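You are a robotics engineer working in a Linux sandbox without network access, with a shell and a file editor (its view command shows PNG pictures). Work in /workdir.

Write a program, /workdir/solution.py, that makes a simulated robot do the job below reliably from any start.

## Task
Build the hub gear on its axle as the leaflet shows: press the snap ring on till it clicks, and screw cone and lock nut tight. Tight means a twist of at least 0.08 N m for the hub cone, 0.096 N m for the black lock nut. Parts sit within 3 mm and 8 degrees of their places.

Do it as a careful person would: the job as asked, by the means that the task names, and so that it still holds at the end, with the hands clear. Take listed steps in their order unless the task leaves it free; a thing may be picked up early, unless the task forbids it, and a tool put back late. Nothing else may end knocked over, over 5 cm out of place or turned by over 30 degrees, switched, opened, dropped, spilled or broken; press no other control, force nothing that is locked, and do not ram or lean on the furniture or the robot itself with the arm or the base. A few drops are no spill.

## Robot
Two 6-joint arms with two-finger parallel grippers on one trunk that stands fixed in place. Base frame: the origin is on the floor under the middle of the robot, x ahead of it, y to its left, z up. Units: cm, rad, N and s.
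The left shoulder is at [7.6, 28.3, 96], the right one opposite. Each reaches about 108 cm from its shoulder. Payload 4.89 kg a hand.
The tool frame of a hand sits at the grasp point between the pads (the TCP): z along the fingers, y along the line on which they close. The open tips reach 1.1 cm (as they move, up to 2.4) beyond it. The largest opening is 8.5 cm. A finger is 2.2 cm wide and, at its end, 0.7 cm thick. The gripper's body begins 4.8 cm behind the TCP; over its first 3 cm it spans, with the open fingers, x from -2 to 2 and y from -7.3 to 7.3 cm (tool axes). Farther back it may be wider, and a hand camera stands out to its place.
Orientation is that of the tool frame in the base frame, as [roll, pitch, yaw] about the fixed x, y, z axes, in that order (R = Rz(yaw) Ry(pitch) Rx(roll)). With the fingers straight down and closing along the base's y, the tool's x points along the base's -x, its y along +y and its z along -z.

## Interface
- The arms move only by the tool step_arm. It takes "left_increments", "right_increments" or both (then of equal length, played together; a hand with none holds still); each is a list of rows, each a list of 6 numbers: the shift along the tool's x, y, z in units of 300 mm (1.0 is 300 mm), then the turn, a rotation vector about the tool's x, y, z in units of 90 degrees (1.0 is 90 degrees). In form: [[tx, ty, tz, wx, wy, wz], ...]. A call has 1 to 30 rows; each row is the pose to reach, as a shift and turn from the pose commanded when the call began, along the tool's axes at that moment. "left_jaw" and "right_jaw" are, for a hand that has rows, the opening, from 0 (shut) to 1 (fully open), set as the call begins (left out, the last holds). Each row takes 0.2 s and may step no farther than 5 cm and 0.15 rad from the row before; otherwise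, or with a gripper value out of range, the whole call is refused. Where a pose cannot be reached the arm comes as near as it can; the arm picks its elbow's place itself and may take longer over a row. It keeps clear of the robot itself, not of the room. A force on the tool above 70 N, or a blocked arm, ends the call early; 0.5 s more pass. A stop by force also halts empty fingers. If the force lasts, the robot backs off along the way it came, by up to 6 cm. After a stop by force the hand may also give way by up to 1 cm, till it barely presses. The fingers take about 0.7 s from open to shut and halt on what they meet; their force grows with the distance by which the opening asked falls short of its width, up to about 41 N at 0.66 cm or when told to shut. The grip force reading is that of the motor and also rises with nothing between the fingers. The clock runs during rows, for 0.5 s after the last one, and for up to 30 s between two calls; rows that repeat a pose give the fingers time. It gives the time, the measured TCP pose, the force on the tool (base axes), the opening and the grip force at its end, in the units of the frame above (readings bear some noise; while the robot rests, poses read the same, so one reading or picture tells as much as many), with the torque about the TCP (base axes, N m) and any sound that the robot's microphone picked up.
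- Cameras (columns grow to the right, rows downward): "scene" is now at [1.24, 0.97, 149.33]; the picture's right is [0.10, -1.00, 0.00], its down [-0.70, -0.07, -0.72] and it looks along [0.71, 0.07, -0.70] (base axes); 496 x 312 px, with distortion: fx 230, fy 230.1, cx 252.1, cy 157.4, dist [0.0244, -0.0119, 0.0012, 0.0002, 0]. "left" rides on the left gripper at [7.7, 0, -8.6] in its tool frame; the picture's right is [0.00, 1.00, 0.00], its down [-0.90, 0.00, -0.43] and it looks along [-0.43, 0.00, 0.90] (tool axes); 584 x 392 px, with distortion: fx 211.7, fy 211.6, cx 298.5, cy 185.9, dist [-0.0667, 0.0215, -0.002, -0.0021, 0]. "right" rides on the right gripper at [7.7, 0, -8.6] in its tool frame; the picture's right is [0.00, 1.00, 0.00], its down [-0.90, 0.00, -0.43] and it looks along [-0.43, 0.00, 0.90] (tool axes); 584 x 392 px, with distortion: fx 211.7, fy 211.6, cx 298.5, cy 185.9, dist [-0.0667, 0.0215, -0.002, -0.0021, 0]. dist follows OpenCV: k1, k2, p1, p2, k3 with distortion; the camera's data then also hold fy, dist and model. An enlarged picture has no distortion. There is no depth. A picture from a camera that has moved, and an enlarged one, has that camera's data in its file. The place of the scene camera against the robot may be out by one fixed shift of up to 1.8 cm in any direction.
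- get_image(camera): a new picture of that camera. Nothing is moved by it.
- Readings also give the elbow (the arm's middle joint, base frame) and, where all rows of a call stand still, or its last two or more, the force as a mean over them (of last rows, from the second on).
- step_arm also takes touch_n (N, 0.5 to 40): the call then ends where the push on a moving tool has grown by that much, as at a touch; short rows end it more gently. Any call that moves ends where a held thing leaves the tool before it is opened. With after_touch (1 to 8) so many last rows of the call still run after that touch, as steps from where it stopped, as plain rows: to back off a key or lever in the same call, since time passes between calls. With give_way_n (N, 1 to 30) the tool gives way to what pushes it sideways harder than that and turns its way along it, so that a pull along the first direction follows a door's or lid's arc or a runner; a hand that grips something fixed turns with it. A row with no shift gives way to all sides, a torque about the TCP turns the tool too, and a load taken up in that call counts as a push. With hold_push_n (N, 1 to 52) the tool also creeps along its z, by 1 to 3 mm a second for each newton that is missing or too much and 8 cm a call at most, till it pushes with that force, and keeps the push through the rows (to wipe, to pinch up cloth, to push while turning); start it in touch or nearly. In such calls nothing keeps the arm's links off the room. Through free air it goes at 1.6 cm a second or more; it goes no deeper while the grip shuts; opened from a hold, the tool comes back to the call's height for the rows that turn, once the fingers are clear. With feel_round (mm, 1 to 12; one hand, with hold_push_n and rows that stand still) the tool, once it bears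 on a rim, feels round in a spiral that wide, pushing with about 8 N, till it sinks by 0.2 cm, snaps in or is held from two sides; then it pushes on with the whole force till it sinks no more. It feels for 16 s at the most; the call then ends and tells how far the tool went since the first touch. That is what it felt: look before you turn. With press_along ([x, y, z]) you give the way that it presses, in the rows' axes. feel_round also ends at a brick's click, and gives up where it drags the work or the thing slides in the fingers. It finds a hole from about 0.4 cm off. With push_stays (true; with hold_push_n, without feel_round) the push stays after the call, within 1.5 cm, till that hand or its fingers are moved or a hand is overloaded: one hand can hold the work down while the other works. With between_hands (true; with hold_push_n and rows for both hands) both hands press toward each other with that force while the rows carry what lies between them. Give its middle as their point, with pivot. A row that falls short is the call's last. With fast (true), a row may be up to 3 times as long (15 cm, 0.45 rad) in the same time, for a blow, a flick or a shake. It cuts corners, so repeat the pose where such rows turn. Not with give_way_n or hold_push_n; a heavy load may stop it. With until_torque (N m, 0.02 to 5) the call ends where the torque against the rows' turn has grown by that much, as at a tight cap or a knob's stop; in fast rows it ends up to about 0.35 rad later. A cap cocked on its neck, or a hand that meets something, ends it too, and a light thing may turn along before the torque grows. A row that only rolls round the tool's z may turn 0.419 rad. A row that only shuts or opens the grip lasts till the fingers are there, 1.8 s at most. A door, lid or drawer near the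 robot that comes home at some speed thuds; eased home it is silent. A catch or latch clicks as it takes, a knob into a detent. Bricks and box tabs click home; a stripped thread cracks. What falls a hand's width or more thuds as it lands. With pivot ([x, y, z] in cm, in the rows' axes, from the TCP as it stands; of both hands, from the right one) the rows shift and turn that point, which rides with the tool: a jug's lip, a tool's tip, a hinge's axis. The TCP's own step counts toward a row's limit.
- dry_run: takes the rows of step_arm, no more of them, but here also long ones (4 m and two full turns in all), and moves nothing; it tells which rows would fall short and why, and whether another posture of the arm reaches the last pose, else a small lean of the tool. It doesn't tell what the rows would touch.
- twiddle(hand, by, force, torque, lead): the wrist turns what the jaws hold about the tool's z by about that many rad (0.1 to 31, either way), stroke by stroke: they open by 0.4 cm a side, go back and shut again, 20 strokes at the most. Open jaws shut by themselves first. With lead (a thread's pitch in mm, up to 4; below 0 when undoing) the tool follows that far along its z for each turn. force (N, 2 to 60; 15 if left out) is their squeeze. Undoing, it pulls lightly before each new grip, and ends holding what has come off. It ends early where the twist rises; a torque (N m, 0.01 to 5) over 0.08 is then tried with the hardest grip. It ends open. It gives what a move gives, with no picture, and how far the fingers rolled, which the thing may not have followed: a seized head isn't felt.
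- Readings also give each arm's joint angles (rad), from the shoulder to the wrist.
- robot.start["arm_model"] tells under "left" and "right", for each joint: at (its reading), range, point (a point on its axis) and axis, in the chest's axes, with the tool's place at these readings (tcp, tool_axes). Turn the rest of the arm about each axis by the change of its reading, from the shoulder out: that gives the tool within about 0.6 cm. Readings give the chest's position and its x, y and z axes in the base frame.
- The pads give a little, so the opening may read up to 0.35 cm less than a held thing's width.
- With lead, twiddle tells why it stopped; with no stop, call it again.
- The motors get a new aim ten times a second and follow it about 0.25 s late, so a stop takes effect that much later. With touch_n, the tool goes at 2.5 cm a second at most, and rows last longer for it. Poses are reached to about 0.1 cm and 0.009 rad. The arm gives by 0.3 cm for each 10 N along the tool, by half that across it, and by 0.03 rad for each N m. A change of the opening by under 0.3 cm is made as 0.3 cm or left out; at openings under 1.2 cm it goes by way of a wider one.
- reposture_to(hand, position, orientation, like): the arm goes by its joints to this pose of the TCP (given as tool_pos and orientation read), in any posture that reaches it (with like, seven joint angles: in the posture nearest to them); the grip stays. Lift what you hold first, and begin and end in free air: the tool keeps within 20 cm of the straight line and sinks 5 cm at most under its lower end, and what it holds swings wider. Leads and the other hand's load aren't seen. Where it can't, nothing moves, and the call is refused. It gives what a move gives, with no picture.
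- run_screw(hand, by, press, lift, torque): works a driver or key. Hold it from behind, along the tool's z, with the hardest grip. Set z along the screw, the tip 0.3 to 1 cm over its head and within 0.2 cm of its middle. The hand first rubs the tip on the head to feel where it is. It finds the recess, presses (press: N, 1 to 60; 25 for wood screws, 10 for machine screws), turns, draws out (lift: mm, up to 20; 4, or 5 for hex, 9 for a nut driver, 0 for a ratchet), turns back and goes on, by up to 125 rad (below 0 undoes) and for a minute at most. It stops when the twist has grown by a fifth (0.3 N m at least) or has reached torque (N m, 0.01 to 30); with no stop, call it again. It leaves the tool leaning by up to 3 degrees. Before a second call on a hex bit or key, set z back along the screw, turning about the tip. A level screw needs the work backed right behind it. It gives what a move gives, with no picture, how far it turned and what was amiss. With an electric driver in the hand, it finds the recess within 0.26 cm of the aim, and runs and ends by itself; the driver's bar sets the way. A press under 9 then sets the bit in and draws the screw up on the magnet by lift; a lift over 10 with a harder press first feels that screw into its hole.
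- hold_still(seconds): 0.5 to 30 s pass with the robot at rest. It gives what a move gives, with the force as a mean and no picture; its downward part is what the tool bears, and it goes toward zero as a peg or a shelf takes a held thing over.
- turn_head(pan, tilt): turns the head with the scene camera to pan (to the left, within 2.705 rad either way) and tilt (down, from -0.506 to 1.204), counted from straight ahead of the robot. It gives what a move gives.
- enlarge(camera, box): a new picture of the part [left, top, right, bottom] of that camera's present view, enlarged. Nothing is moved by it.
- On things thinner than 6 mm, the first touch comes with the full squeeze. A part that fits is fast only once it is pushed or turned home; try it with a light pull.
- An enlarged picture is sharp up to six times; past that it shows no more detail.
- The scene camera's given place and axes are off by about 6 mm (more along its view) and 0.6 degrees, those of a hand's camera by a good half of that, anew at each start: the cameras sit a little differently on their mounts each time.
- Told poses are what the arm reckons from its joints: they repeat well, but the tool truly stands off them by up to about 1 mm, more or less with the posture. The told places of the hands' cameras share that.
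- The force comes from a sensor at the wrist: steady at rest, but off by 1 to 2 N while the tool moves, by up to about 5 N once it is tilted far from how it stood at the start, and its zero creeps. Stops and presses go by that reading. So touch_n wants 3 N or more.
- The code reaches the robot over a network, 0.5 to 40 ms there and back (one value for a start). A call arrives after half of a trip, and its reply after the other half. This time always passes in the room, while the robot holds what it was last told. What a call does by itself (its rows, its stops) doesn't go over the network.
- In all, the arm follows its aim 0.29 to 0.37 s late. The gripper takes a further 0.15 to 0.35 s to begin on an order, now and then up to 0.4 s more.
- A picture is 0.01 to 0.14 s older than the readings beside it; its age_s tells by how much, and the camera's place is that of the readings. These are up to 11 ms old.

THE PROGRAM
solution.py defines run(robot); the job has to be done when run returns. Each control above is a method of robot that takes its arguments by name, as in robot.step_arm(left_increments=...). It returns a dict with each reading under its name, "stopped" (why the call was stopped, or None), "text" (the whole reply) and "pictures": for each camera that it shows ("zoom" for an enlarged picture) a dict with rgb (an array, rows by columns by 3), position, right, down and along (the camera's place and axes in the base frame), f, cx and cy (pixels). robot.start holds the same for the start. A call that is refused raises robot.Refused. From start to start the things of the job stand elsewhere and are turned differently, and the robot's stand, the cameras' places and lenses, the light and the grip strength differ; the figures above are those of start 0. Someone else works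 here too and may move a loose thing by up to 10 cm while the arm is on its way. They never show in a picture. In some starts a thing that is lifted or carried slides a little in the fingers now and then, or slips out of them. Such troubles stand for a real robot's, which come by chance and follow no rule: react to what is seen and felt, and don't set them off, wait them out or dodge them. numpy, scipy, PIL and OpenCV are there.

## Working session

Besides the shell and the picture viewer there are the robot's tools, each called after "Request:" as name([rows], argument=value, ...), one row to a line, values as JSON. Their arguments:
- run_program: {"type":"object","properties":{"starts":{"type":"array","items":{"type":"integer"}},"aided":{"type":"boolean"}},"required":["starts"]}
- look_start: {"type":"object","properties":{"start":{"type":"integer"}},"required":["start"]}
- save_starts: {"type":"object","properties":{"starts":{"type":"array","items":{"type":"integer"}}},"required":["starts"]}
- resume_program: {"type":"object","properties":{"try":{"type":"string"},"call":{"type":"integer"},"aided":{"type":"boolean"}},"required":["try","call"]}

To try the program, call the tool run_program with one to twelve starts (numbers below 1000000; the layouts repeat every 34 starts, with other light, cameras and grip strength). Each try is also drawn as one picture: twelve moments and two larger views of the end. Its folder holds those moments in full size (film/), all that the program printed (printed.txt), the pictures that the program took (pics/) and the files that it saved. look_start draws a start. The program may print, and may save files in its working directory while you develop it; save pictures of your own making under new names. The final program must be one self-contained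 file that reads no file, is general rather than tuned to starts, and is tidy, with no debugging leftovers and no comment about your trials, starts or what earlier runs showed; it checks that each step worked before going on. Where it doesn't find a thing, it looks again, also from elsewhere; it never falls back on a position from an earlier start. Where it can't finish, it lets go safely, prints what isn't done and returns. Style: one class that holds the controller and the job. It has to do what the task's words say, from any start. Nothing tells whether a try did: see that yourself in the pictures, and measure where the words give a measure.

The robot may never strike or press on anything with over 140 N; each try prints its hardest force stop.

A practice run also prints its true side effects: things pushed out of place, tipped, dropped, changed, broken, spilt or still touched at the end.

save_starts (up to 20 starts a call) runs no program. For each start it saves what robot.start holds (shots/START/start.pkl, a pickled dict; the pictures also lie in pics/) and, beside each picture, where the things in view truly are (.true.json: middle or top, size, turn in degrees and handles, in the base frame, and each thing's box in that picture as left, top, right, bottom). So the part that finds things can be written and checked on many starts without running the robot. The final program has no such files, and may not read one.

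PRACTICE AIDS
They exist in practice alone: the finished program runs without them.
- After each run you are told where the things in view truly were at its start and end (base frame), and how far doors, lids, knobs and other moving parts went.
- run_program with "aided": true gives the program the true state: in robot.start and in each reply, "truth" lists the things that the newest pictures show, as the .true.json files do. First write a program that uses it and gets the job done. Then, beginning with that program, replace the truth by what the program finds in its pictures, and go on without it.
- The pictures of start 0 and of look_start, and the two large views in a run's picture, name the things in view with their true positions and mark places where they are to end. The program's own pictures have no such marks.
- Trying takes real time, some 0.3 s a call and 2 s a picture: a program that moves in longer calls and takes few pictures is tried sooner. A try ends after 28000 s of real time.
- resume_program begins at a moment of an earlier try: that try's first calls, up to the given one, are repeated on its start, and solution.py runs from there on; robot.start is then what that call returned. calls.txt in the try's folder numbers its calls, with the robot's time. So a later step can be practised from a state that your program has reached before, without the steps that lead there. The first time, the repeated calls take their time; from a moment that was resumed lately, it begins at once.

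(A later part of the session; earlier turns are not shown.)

Request:
run_program(starts=[0,3,6,11,14,18,22,29], aided=true)

```text
start 0: the program ran to its end; ended at 2763 s after 1040 calls; force stops 0; side effects: none; picture: runs/029_start0/film.png
truly, at the start (base frame, cm): planet carrier middle [75.9, 4.6, 76.6], turned 98.0 degrees; sun gear middle [89.9, 19.4, 76.1], turned -90.0 degrees; planet gear middle [75.5, 10.4, 76.1], turned -90.0 degrees; planet gear middle [75.5, 15.4, 76.1], turned -90.0 degrees; planet gear middle [75.5, 20.4, 76.1], turned -90.0 degrees; planet gear middle [75.4, 25.4, 76.1], turned -90.0 degrees; carrier plate middle [81.9, 12.4, 76.4], turned -90.0 degrees; gear ring middle [83.7, 31.7, 76.3], turned 12.0 degrees; clutch middle [82.5, 19.7, 76.2], turned -90.0 degrees; clutch spring middle [69.8, 27.9, 74.7], turned 31.0 degrees; spring collar middle [78.1, 30.7, 76.2], turned -90.0 degrees; ball ring middle [89.0, -8.1, 75.9], turned -90.0 degrees; ball cage middle [89.3, -16.9, 76.3], turned -90.0 degrees; driver middle [95.3, -28.6, 75.7], turned 64.0 degrees; hub sprocket middle [78.8, -9.3, 76.1], turned -90.0 degrees; lock washer middle [74.4, -20.7, 76.2], turned -90.0 degrees
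truly, at the end (base frame, cm): planet carrier middle [75.9, 4.6, 76.6], turned 98.0 degrees; sun gear middle [89.9, 19.4, 76.1], turned -90.0 degrees; planet gear middle [94.3, 4.8, 74.8], turned 19.0 degrees; planet gear middle [75.5, 15.4, 76.1], turned -90.0 degrees; planet gear middle [75.4, 20.4, 76.1], turned -90.0 degrees; planet gear middle [75.4, 25.4, 76.1], turned -90.0 degrees; carrier plate middle [81.9, 12.4, 76.4], turned -90.0 degrees; gear ring middle [83.7, 31.7, 76.3], turned 12.0 degrees; clutch middle [82.4, 19.7, 76.2], turned -90.0 degrees; ball ring middle [88.9, -8.1, 75.9], turned -90.0 degrees; ball cage middle [89.3, -16.9, 76.3], turned -90.0 degrees; driver middle [95.3, -28.6, 75.7], turned 64.0 degrees; hub sprocket middle [78.8, -9.3, 76.1], turned -90.0 degrees; lock washer middle [74.4, -20.7, 76.2], turned -90.0 degrees; snap ring middle [80.6, -18.6, 76.2], turned -90.0 degrees; hub cone middle [76.3, -2.2, 75.8], turned 150.0 degrees

start 3: the program ran to its end; ended at 3704 s after 1155 calls; force stops 0; side effects: none; picture: runs/029_start3/film.png
truly, at the start (base frame, cm): planet carrier middle [96.1, 36.2, 75.4], turned 172.0 degrees; sun gear middle [89.4, 26.6, 76.1], turned -85.0 degrees; planet gear middle [75.9, 16.4, 76.1], turned -85.0 degrees; planet gear middle [75.4, 21.4, 76.1], turned -85.0 degrees; planet gear middle [75.0, 26.4, 76.1], turned -85.0 degrees; planet gear middle [74.5, 31.3, 76.1], turned -85.0 degrees; carrier plate middle [82.1, 18.9, 76.4], turned -85.0 degrees; gear ring middle [83.8, 40.1, 76.3], turned -21.0 degrees; clutch middle [82.0, 26.3, 76.2], turned -85.0 degrees; clutch spring middle [75.1, 11.1, 75.9], turned -52.0 degrees; spring collar middle [76.8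, 36.8, 76.2], turned -85.0 degrees; ball ring middle [90.8, -0.9, 75.9], turned -85.0 degrees; ball cage middle [91.9, -9.6, 76.3], turned -85.0 degrees; driver middle [100.9, -20.8, 75.2], turned -25.0 degrees; hub sprocket middle [80.8, -3.0, 76.1], turned -85.0 degrees; lock washer middle [77.4, -14.6, 76.2], turned -85.0 degrees
truly, at the end (base frame, cm): planet carrier middle [96.1, 36.2, 75.4], turned 172.0 degrees; sun gear middle [90.0, 29.1, 76.1], turned -85.0 degrees; planet gear middle [76.4, 18.9, 76.1], turned -85.0 degrees; planet gear middle [76.0, 23.9, 76.1], turned -85.0 degrees; carrier plate middle [76.8, 36.9, 76.3], turned 50.0 degrees; gear ring middle [84.5, 42.6, 76.3], turned -22.0 degrees; clutch middle [97.6, -9.6, 75.1], turned 134.0 degrees; clutch spring middle [97.7, -11.7, 74.7], turned -148.0 degrees; spring collar middle [77.5, 39.5, 76.2], turned -84.0 degrees; ball ring middle [91.3, 1.6, 75.9], turned -85.0 degrees; ball cage middle [92.3, -7.1, 76.3], turned -85.0 degrees; driver middle [100.9, -20.8, 75.2], turned -25.0 degrees; hub sprocket middle [81.3, -0.4, 76.1], turned -85.0 degrees; lock washer middle [96.2, 8.9, 74.1], turned 167.0 degrees; snap ring middle [83.8, -9.5, 76.2], turned -85.0 degrees; hub cone middle [91.3, -13.3, 75.8], turned 73.0 degrees

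start 6: the program ran to its end; ended at 3945 s after 1387 calls; force stops 0; side effects: none; picture: runs/029_start6/film.png
truly, at the start (base frame, cm): planet carrier middle [93.1, 27.2, 76.6], turned -85.0 degrees; sun gear middle [93.2, 33.5, 76.1], turned -85.0 degrees; planet gear middle [79.7, 23.3, 76.1], turned -85.0 degrees; planet gear middle [79.2, 28.2, 76.1], turned -85.0 degrees; planet gear middle [78.8, 33.2, 76.1], turned -85.0 degrees; planet gear middle [78.3, 38.2, 76.1], turned -85.0 degrees; carrier plate middle [85.9, 25.8, 76.4], turned -85.0 degrees; gear ring middle [91.0, 42.4, 76.3], turned -85.0 degrees; clutch middle [85.8, 33.2, 76.2], turned -85.0 degrees; clutch spring middle [96.6, 43.6, 74.7], turned 95.0 degrees; spring collar middle [80.5, 43.7, 76.2], turned -85.0 degrees; ball ring middle [94.7, 6.1, 75.9], turned -85.0 degrees; ball cage middle [95.8, -2.7, 76.3], turned -85.0 degrees; driver middle [100.2, -12.7, 76.3], turned -135.0 degrees; hub sprocket middle [84.7, 3.9, 76.1], turned -85.0 degrees; lock washer middle [81.3, -7.7, 76.2], turned -85.0 degrees
truly, at the end (base frame, cm): planet carrier middle [93.1, 27.2, 76.6], turned -85.0 degrees; sun gear middle [99.1, 17.4, 74.5], turned -57.0 degrees; planet gear middle [79.7, 23.3, 76.1], turned -85.0 degrees; planet gear middle [79.2, 28.2, 76.1], turned -85.0 degrees; planet gear middle [98.8, 19.4, 74.5], turned 73.0 degrees; carrier plate middle [85.9, 25.8, 76.4], turned -85.0 degrees; gear ring middle [91.0, 42.4, 76.3], turned -85.0 degrees; clutch middle [100.7, 3.4, 75.0], turned -44.0 degrees; ball ring middle [94.7, 6.1, 75.9], turned -85.0 degrees; ball cage middle [95.8, -2.7, 76.3], turned -85.0 degrees; driver middle [100.2,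 -12.7, 76.3], turned -135.0 degrees; hub sprocket middle [84.7, 3.9, 76.1], turned -85.0 degrees; lock washer middle [99.6, 12.3, 74.1], turned 168.0 degrees; snap ring middle [87.3, -5.2, 76.2], turned -85.0 degrees; hub cone middle [78.8, -15.9, 74.9], turned 128.0 degrees; black lock nut middle [82.8, -13.3, 76.1], turned -85.0 degrees

start 11: the program ran to its end; ended at 2835 s after 882 calls; force stops 0; side effects: none; picture: runs/029_start11/film.png
truly, at the start (base frame, cm): planet carrier middle [81.1, 3.1, 76.6], turned -95.0 degrees; sun gear middle [82.3, 9.3, 76.1], turned -95.0 degrees; planet gear middle [67.2, 1.6, 76.1], turned -95.0 degrees; planet gear middle [67.6, 6.6, 76.1], turned -95.0 degrees; planet gear middle [68.1, 11.6, 76.1], turned -95.0 degrees; planet gear middle [68.5, 16.6, 76.1], turned -95.0 degrees; carrier plate middle [73.7, 3.0, 76.4], turned -95.0 degrees; gear ring middle [81.8, 18.4, 76.3], turned -95.0 degrees; clutch middle [75.0, 10.2, 76.2], turned -95.0 degrees; clutch spring middle [74.9, 25.4, 74.7], turned 24.0 degrees; spring collar middle [71.7, 21.6, 76.2], turned -95.0 degrees; ball ring middle [66.4, -10.0, 75.9], turned 171.0 degrees; ball cage middle [78.4, -26.8, 76.3], turned -95.0 degrees; driver middle [80.4, -37.5, 76.3], turned -83.0 degrees; hub sprocket middle [68.6, -18.3, 76.1], turned -95.0 degrees; lock washer middle [63.2, -29.2, 76.2], turned -95.0 degrees
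truly, at the end (base frame, cm): planet carrier middle [81.0, 3.1, 76.6], turned -95.0 degrees; sun gear middle [68.4, -3.2, 75.7], turned 94.0 degrees; planet gear middle [67.2, 1.6, 76.1], turned -95.0 degrees; planet gear middle [67.6, 6.6, 76.1], turned -95.0 degrees; planet gear middle [68.1, 11.6, 76.1], turned -95.0 degrees; planet gear middle [68.5, 16.6, 76.1], turned -95.0 degrees; carrier plate middle [73.7, 3.0, 76.4], turned -95.0 degrees; gear ring middle [81.7, 18.4, 76.3], turned -95.0 degrees; clutch middle [85.0, -15.0, 74.8], turned 128.0 degrees; clutch spring middle [74.9, 25.4, 74.7], turned 24.0 degrees; spring collar middle [71.7, 21.6, 76.2], turned -95.0 degrees; ball ring middle [66.4, -10.0, 75.9], turned 171.0 degrees; ball cage middle [78.4, -26.8, 76.3], turned -95.0 degrees; driver middle [80.4, -37.5, 76.3], turned -83.0 degrees; hub sprocket middle [68.6, -18.3, 76.1], turned -95.0 degrees; lock washer middle [63.2, -29.2, 76.2], turned -95.0 degrees

start 14: the program ran to its end; ended at 3614 s after 1140 calls; force stops 0; side effects: none; picture: runs/029_start14/film.png
truly, at the start (base frame, cm): planet carrier middle [95.1, 24.5, 76.6], turned -84.0 degrees; sun gear middle [95.2, 30.8, 76.1], turned -84.0 degrees; planet gear middle [81.7, 20.5, 76.1], turned -84.0 degrees; planet gear middle [81.2, 25.4, 76.1], turned -84.0 degrees; planet gear middle [80.7, 30.4, 76.1], turned -84.0 degrees; planet gear middle [80.3, 35.4, 76.1], turned -84.0 degrees; carrier plate middle [87.9, 23.1, 76.4], turned -84.0 degrees; gear ring middle [100.3, 45.3, 75.1], turned 171.0 degrees; clutch middle [87.8, 30.4, 76.2], turned -84.0 degrees; clutch spring middle [78.6, 24.0, 75.9], turned 101.0 degrees; spring collar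 middle [82.4, 40.9, 76.2], turned -84.0 degrees; ball ring middle [81.0, 12.1, 75.9], turned 166.0 degrees; ball cage middle [98.1, -5.4, 76.3], turned -84.0 degrees; driver middle [106.5, -14.5, 75.2], turned 35.0 degrees; hub sprocket middle [86.9, 1.2, 76.1], turned -84.0 degrees; lock washer middle [83.6, -10.5, 76.2], turned -84.0 degrees
truly, at the end (base frame, cm): planet carrier middle [95.1, 24.5, 76.6], turned -84.0 degrees; sun gear middle [101.6, 10.1, 74.5], turned -89.0 degrees; planet gear middle [81.7, 20.5, 76.1], turned -84.0 degrees; planet gear middle [81.2, 25.4, 76.1], turned -84.0 degrees; planet gear middle [101.0, 16.6, 74.5], turned -169.0 degrees; carrier plate middle [87.9, 23.1, 76.4], turned -84.0 degrees; gear ring middle [100.3, 45.3, 75.1], turned 171.0 degrees; clutch middle [87.8, 30.4, 76.2], turned -84.0 degrees; clutch spring middle [78.6, 24.0, 75.9], turned 101.0 degrees; ball ring middle [81.0, 12.1, 75.9], turned 166.0 degrees; ball cage middle [98.1, -5.4, 76.3], turned -84.0 degrees; driver middle [106.5, -14.5, 75.2], turned 35.0 degrees; hub sprocket middle [86.9, 1.2, 76.1], turned -84.0 degrees; lock washer middle [101.6, 12.8, 74.1], turned -46.0 degrees; snap ring middle [89.6, -7.9, 76.2], turned -84.0 degrees; hub cone middle [101.6, 13.0, 75.0], turned -163.0 degrees

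start 18: the program ran to its end; ended at 631 s after 255 calls; force stops 0; side effects: none; picture: runs/029_start18/film.png
truly, at the start (base frame, cm): planet carrier middle [64.3, 0.0, 76.6], turned -89.0 degrees; sun gear middle [83.6, 15.2, 76.1], turned -96.0 degrees; planet gear middle [68.3, 7.6, 76.1], turned -96.0 degrees; planet gear middle [68.8, 12.6, 76.1], turned -96.0 degrees; planet gear middle [69.3, 17.6, 76.1], turned -96.0 degrees; planet gear middle [69.8, 22.6, 76.1], turned -96.0 degrees; carrier plate middle [74.9, 9.0, 76.4], turned -96.0 degrees; gear ring middle [83.1, 24.3, 76.3], turned -96.0 degrees; clutch middle [76.2, 16.2, 76.2], turned -96.0 degrees; clutch spring middle [91.9, 25.2, 74.7], turned 171.0 degrees; spring collar middle [73.0, 27.6, 76.2], turned -96.0 degrees; ball ring middle [79.8, -12.1, 75.9], turned -96.0 degrees; ball cage middle [79.3, -20.9, 76.3], turned -96.0 degrees; driver middle [82.4, -30.1, 76.3], turned -16.0 degrees; hub sprocket middle [69.6, -12.3, 76.1], turned -96.0 degrees; lock washer middle [64.1, -23.1, 76.2], turned -96.0 degrees
truly, at the end (base frame, cm): planet carrier middle [64.3, 0.0, 76.6], turned -89.0 degrees; sun gear middle [65.5, -18.6, 75.7], turned 127.0 degrees; planet gear middle [66.6, -7.8, 75.7], turned 99.0 degrees; planet gear middle [68.8, 12.6, 76.1], turned -96.0 degrees; planet gear middle [68.9, -5.1, 75.7], turned 84.0 degrees; planet gear middle [69.8, 22.6, 76.1], turned -96.0 degrees; carrier plate middle [74.9, 9.0, 76.4], turned -96.0 degrees; gear ring middle [83.0, 24.3, 76.3], turned -96.0 degrees; clutch middle [76.2, 16.2, 76.2], turned -96.0 degrees; clutch spring middle [91.9, 25.2, 74.7], turned 171.0 degrees; ball ring middle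 [79.8, -12.1, 75.9], turned -96.0 degrees; ball cage middle [79.3, -20.9, 76.3], turned -96.0 degrees; driver middle [82.4, -30.1, 76.3], turned -16.0 degrees; hub sprocket middle [69.6, -12.3, 76.1], turned -96.0 degrees; lock washer middle [64.1, -23.1, 76.2], turned -96.0 degrees; snap ring middle [70.4, -21.7, 76.2], turned -96.0 degrees

start 22: the program ran to its end; ended at 3859 s after 1215 calls; force stops 0; side effects: none; picture: runs/029_start22/film.png
truly, at the start (base frame, cm): planet carrier middle [76.7, 35.1, 76.6], turned -77.0 degrees; sun gear middle [75.9, 41.3, 76.1], turned -77.0 degrees; planet gear middle [64.0, 29.2, 76.1], turned -77.0 degrees; planet gear middle [62.8, 34.1, 76.1], turned -77.0 degrees; planet gear middle [61.6, 39.0, 76.1], turned -77.0 degrees; planet gear middle [60.5, 43.8, 76.1], turned -77.0 degrees; carrier plate middle [69.7, 32.7, 76.4], turned -77.0 degrees; gear ring middle [80.9, 55.1, 75.1], turned -9.0 degrees; clutch middle [68.6, 39.9, 76.2], turned -77.0 degrees; clutch spring middle [69.9, 56.3, 74.7], turned 60.0 degrees; spring collar middle [61.9, 49.6, 76.2], turned -77.0 degrees; ball ring middle [67.9, 19.0, 75.9], turned -79.0 degrees; ball cage middle [83.7, 5.9, 76.3], turned -77.0 degrees; driver middle [85.3, -2.4, 76.3], turned -77.0 degrees; hub sprocket middle [71.7, 10.8, 76.1], turned -77.0 degrees; lock washer middle [70.0, -1.2, 76.2], turned -77.0 degrees
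truly, at the end (base frame, cm): planet carrier middle [76.6, 35.1, 76.6], turned -76.0 degrees; sun gear middle [75.8, 41.4, 76.1], turned -76.0 degrees; planet gear middle [84.8, 22.7, 74.5], turned -6.0 degrees; carrier plate middle [69.7, 32.7, 76.4], turned -76.0 degrees; gear ring middle [80.9, 55.1, 75.1], turned -9.0 degrees; spring collar middle [84.3, 25.0, 74.2], turned -117.0 degrees; ball ring middle [67.9, 19.0, 75.9], turned -79.0 degrees; ball cage middle [83.6, 5.9, 76.3], turned -76.0 degrees; driver middle [85.3, -2.3, 76.3], turned -76.0 degrees; hub sprocket middle [71.7, 10.8, 76.1], turned -76.0 degrees; lock washer middle [83.8, 27.6, 74.1], turned -40.0 degrees; snap ring middle [75.6, 2.2, 76.2], turned -76.0 degrees; hub cone middle [80.7, 11.8, 76.0], turned -83.0 degrees; black lock nut middle [72.3, -6.5, 76.1], turned -76.0 degrees; axle stand middle [75.8, 23.7, 81.6], turned -76.0 degrees

start 29: the program ran to its end; ended at 2304 s after 672 calls; force stops 0; side effects: none; picture: runs/029_start29/film.png
truly, at the start (base frame, cm): planet carrier middle [86.7, 5.3, 76.6], turned -90.0 degrees; sun gear middle [87.4, 11.6, 76.1], turned -90.0 degrees; planet gear middle [73.0, 2.5, 76.1], turned -90.0 degrees; planet gear middle [73.0, 7.5, 76.1], turned -90.0 degrees; planet gear middle [73.0, 12.5, 76.1], turned -90.0 degrees; planet gear middle [73.0, 17.5, 76.1], turned -90.0 degrees; carrier plate middle [79.4, 4.6, 76.4], turned -90.0 degrees; gear ring middle [93.9, 20.4, 75.1], turned -76.0 degrees; clutch middle [80.0, 11.9, 76.2], turned -90.0 degrees; clutch spring middle [87.7, 23.5, 75.9], turned -34.0 degrees; spring collar middle [75.7, 22.8, 76.2], turned -90.0 degrees; ball ring middle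 [73.7, -4.3, 75.9], turned -54.0 degrees; ball cage middle [86.9, -24.7, 76.3], turned -90.0 degrees; driver middle [87.0, -37.5, 76.3], turned -21.0 degrees; hub sprocket middle [76.3, -17.2, 76.1], turned -90.0 degrees; lock washer middle [72.0, -28.5, 76.2], turned -90.0 degrees
truly, at the end (base frame, cm): planet carrier middle [86.7, 5.3, 76.6], turned -90.0 degrees; sun gear middle [87.4, 11.6, 76.1], turned -90.0 degrees; planet gear middle [76.6, 14.5, 75.7], turned -75.0 degrees; planet gear middle [73.0, 7.5, 76.1], turned -90.0 degrees; planet gear middle [73.0, 12.5, 76.1], turned -90.0 degrees; planet gear middle [73.0, 17.5, 76.1], turned -90.0 degrees; carrier plate middle [79.4, 4.6, 76.4], turned -90.0 degrees; gear ring middle [93.9, 20.4, 75.1], turned -76.0 degrees; clutch middle [80.0, 11.9, 76.2], turned -90.0 degrees; clutch spring middle [72.8, -11.0, 75.9], turned 153.0 degrees; spring collar middle [92.0, -1.6, 75.4], turned 56.0 degrees; ball ring middle [73.7, -4.3, 75.9], turned -54.0 degrees; ball cage middle [86.9, -24.7, 76.3], turned -90.0 degrees; driver middle [87.0, -37.5, 76.3], turned -21.0 degrees; hub sprocket middle [76.3, -17.2, 76.1], turned -90.0 degrees; lock washer middle [91.5, -2.0, 74.7], turned -63.0 degrees
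```

```bash
cd /workdir && cat dev/tr.py && python3 dev/tr.py runs/029_* | cut -c1-200 | head -150
```

```text
# tr.py rundirs -> one line per part that had trouble
import re,sys
for d in sys.argv[1:]:
    print('==',d.split('/')[-1]); ev=[]; part='map'
    def flush():
        if ev: print('  ',part+':',' '.join(ev))
    for l in open(d+'/log.txt'):
        m=re.match(r'\[(\d+) \d+s \d+r\] +(.*)',l)
        if not m:
            if 'Error' in l and not l.startswith(' '): ev.append(l.strip()[:80])
            continue
        t=m[2]
        if t.startswith('STATE'): flush(); ev=[]; part=m[1]+' '+t[6:]
        elif t.startswith('DROP'): ev.append('DROP z%.0f'%float(t.rstrip(']').split()[-1]))
        elif t.startswith('fell'): ev.append('('+re.sub(r' +',' ',re.sub(r'fell|TRUE|yaw \S+','',t)).strip()+')')
        elif t.startswith('TROUBLE'): ev.append('|'+re.sub(r'the '+part.split(' ',1)[-1]+' ?','',t[8:])[:24])
        elif t.startswith(('PICKED','FAILED','END','ASIDE')): ev.append(t[:6])
        elif t.startswith('PUSH'): ev.append('PUSH@%s(%.0f,%.0f)'%(m[1],*map(float,t[t.index('[')+1:-1].split()[:2])))
    flush()
== 029_start0
   69 hub cone: DROP z2 () |dumped  ASIDE  PICKED
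   117 clutch: DROP z2 ([ 7.75 -2.46] z [-0.2 1.1] tilt 5) |dumped  PUSH@140(0,-6) |rough  ASIDE  PICKED
   173 lock nut: DROP z2 ([ 8.55 -3.37] z [-0.2 1. ] tilt 15) |dumped  PUSH@197(0,-21) |rough  PUSH@234(0,-3) |rough  PUSH@262(0,-3) |rough  PUSH@288(0,-3) |rough  PUSH@316(0,-3) |rough  PUSH@342(0,-3
   429 planet gear 1: DROP z2 ([8.46 0.23] z [-0.7 0.7] tilt 12) |dumped  PUSH@452(-0,24) |rough  |is not to be found  |is not to be found  |is not to be found  |is not to be found  |is not to be foun
== 029_start11
   69 clutch: DROP z2 ([ 8.45 -1.29] z [-1.2 1.3] tilt 36) |dumped  PUSH@96(-0,-22) |rough  PUSH@127(-0,-18) |rough  PUSH@161(-0,-18) |rough  PUSH@193(-0,-18) |rough  PUSH@226(-0,-18) |rough  PUSH@260
   368 sun gear: |slipped out of the finge ASIDE  PICKED
   398 lock nut: DROP z2 ([8.55 3.23] z [-1.2 -0.4] tilt 0) |dumped  PUSH@421(0,22) |rough  PUSH@465(0,22) |rough  PUSH@507(0,22) |rough  PUSH@549(0,22) |rough  PUSH@592(0,22) |rough  PUSH@633(0,22) |
   767 hub cone: DROP z2 ([8.96 1.96] z [-1.8 1.5] tilt 50) |dumped  PUSH@795(0,21) |rough  PUSH@812(-0,-3) |rough  PUSH@825(0,3) |rough  PUSH@837(0,4) |rough  ASIDE  PICKED
== 029_start14
   70 sun gear: DROP z2 ([ 8.59 -3.04] z [-1.2 -0.2] tilt 180) |dumped  PUSH@109(-0,26) |rough  PUSH@150(-0,26) |rough  PUSH@192(-0,26) |rough  PUSH@233(-0,26) |rough  PUSH@274(-0,26) |rough  PUSH@316
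   449 lock washer: DROP z2 ([ 8.69 -2.04] z [-1.5 0.6] tilt 47) |dumped  PUSH@472(-0,21) |rough  PUSH@512(-0,9) |rough  |lies out of reach  |lies out of reach  |lies out of reach  |lies out of reach 
   630 planet gear 3: DROP z2 ([ 8.56 -0.42] z [-1.3 0.7] tilt 61) |dumped  PUSH@669(-0,22) |rough  PUSH@722(-0,22) |rough  PUSH@769(-0,22) |rough  PUSH@835(-0,22) |rough  PUSH@876(-0,16) |rough  PUSH
   1034 hub cone: DROP z2 () |there is no free way for |lies out of reach  |lies out of reach  |lies out of reach  |lies out of reach  |lies out of reach  |lies out of reach  |lies out of reach  |lies
== 029_start18
   69 planet gear 3: DROP z2 ([8.47 3.72] z [-0.5 0.9] tilt 16) |dumped  ASIDE  PICKED
   105 lock nut: DROP z2 ([8.18 3.59] z [-1.6 0.8] tilt 90) |dumped  PUSH@127(-0,21) |rough  ASIDE  |rough  ASIDE  PICKED
   177 sun gear: DROP z2 ([ 8.41 -1.91] z [-0.3 0.7] tilt 2) |dumped  ASIDE  PICKED
   217 planet gear 1: DROP z2 ([8.45 1.81] z [-0.4 0.8] tilt 8) |dumped  ASIDE  PICKED
== 029_start22
   69 spring collar: DROP z2 ([ 8.87 -3.02] z [-1.2 -0.8] tilt 180) |dumped  PUSH@90(-0,24) |rough  PUSH@128(-0,24) |rough  PUSH@167(-0,24) |rough  PUSH@206(-0,24) |rough  PUSH@243(-0,24) |rough  PUSH
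   409 clutch: DROP z2 ([8.31 1.53] z [-1.4 1.5] tilt 36) |dumped  PUSH@431(-0,15) |rough  PUSH@444(-0,15) |rough  PUSH@471(-0,14) |rough  PUSH@486(0,-3) |rough  PUSH@498(-0,3) |rough  PUSH@513(0,-3) 
   567 planet gear 1: DROP z2 ([ 8.46 -3.03] z [-1.2 -0.2] tilt 0) |dumped  PUSH@589(0,-26) |rough  PUSH@631(-0,21) |rough  PUSH@668(0,-26) |rough  PUSH@710(0,-26) |rough  PUSH@752(-0,21) |rough  PUSH
   922 lock washer: DROP z2 ([8.62 1.97] z [-1.2 -1. ] tilt 0) |dumped  PUSH@943(-0,15) |rough  PUSH@976(-0,15) |rough  PUSH@1008(-0,15) |rough  PUSH@1042(-0,15) |rough  PUSH@1074(-0,15) |rough  PUSH@
== 029_start29
   69 lock washer: DROP z2 ([8.08 3.48] z [-1.6 0.8] tilt 57) |dumped  PUSH@93(-0,18) |rough  PUSH@132(-0,18) |rough  PUSH@170(-0,18) |rough  PUSH@208(-0,18) |rough  PUSH@247(-0,18) |rough  PUSH@285(-
   405 clutch spring: DROP z3 ([ 8.44 -3.12] z [-0.8 1.4] tilt 35) |dumped  ASIDE  PICKED
   463 planet gear 1: DROP z2 ([ 8.45 -1.62] z [-0.5 0.8] tilt 9) |dumped  PUSH@487(0,-24) |rough  ASIDE  |rough  ASIDE  PICKED
   574 spring collar: DROP z2 ([8.78 3.88] z [-0.2 0.7] tilt 13) |dumped  |lies out of reach  |lies out of reach  |lies out of reach  |lies out of reach  |lies out of reach  |lies out of reach  |lies 
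== 029_start3
   69 clutch spring: DROP z2 ([ 8.33 -4.05] z [-0.8 1.3] tilt 28) |dumped  |lies out of reach  |lies out of reach  |lies out of reach  |lies out of reach  |lies out of reach  |lies out of reach  |lies
   529 lock washer: DROP z2 ([ 8.48 -1.25] z [-1.4 0.4] tilt 43) |dumped  PUSH@552(0,8) |rough  PUSH@583(0,-24) |rough  PUSH@624(0,-24) |rough  PUSH@665(0,-24) |rough  PUSH@706(0,-24) |rough  PUSH@747
   869 clutch: DROP z2 ([ 8.39 -3.35] z [-1.2 1.3] tilt 36) |dumped  PUSH@895(0,-18) |rough  PUSH@926(-0,-15) |rough  PUSH@942(0,-3) |rough  PUSH@960(0,-3) |rough  PUSH@987(-0,3) |rough  PUSH@1015(-0,
   1114 spring collar: |is not where it was  ASIDE  PICKED
== 029_start6
   69 lock washer: DROP z2 ([ 8.44 -3.73] z [-1.4 0.4] tilt 41) |dumped  |lies out of reach  |lies out of reach  |lies out of reach  |lies out of reach  |lies out of reach  |lies out of reach  |lies o
   160 clutch: DROP z2 ([ 7.81 -2.87] z [-0.3 1.3] tilt 10) |dumped  PUSH@183(-0,-3) |rough  PUSH@199(-0,-3) |rough  PUSH@212(-0,-3) |rough  PUSH@226(-0,-15) |rough  PUSH@263(-0,-14) |rough  PUSH@300(
   425 sun gear: DROP z2 ([ 8.68 -1.14] z [-1.2 0.4] tilt 90) |dumped  |is not to be found  |is not to be found  |is not to be found  |lies out of reach  |is not to be found  PUSH@941(0,26) |rough  PU
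   1072 planet gear 3: DROP z2 ([8.51 2.49] z [-1.2 -0.2] tilt 0) |dumped  PUSH@1096(0,20) |rough  PUSH@1129(0,20) |rough  PUSH@1164(0,21) |rough  PUSH@1204(0,21) |rough  PUSH@1241(0,20) |rough  PUSH@
```

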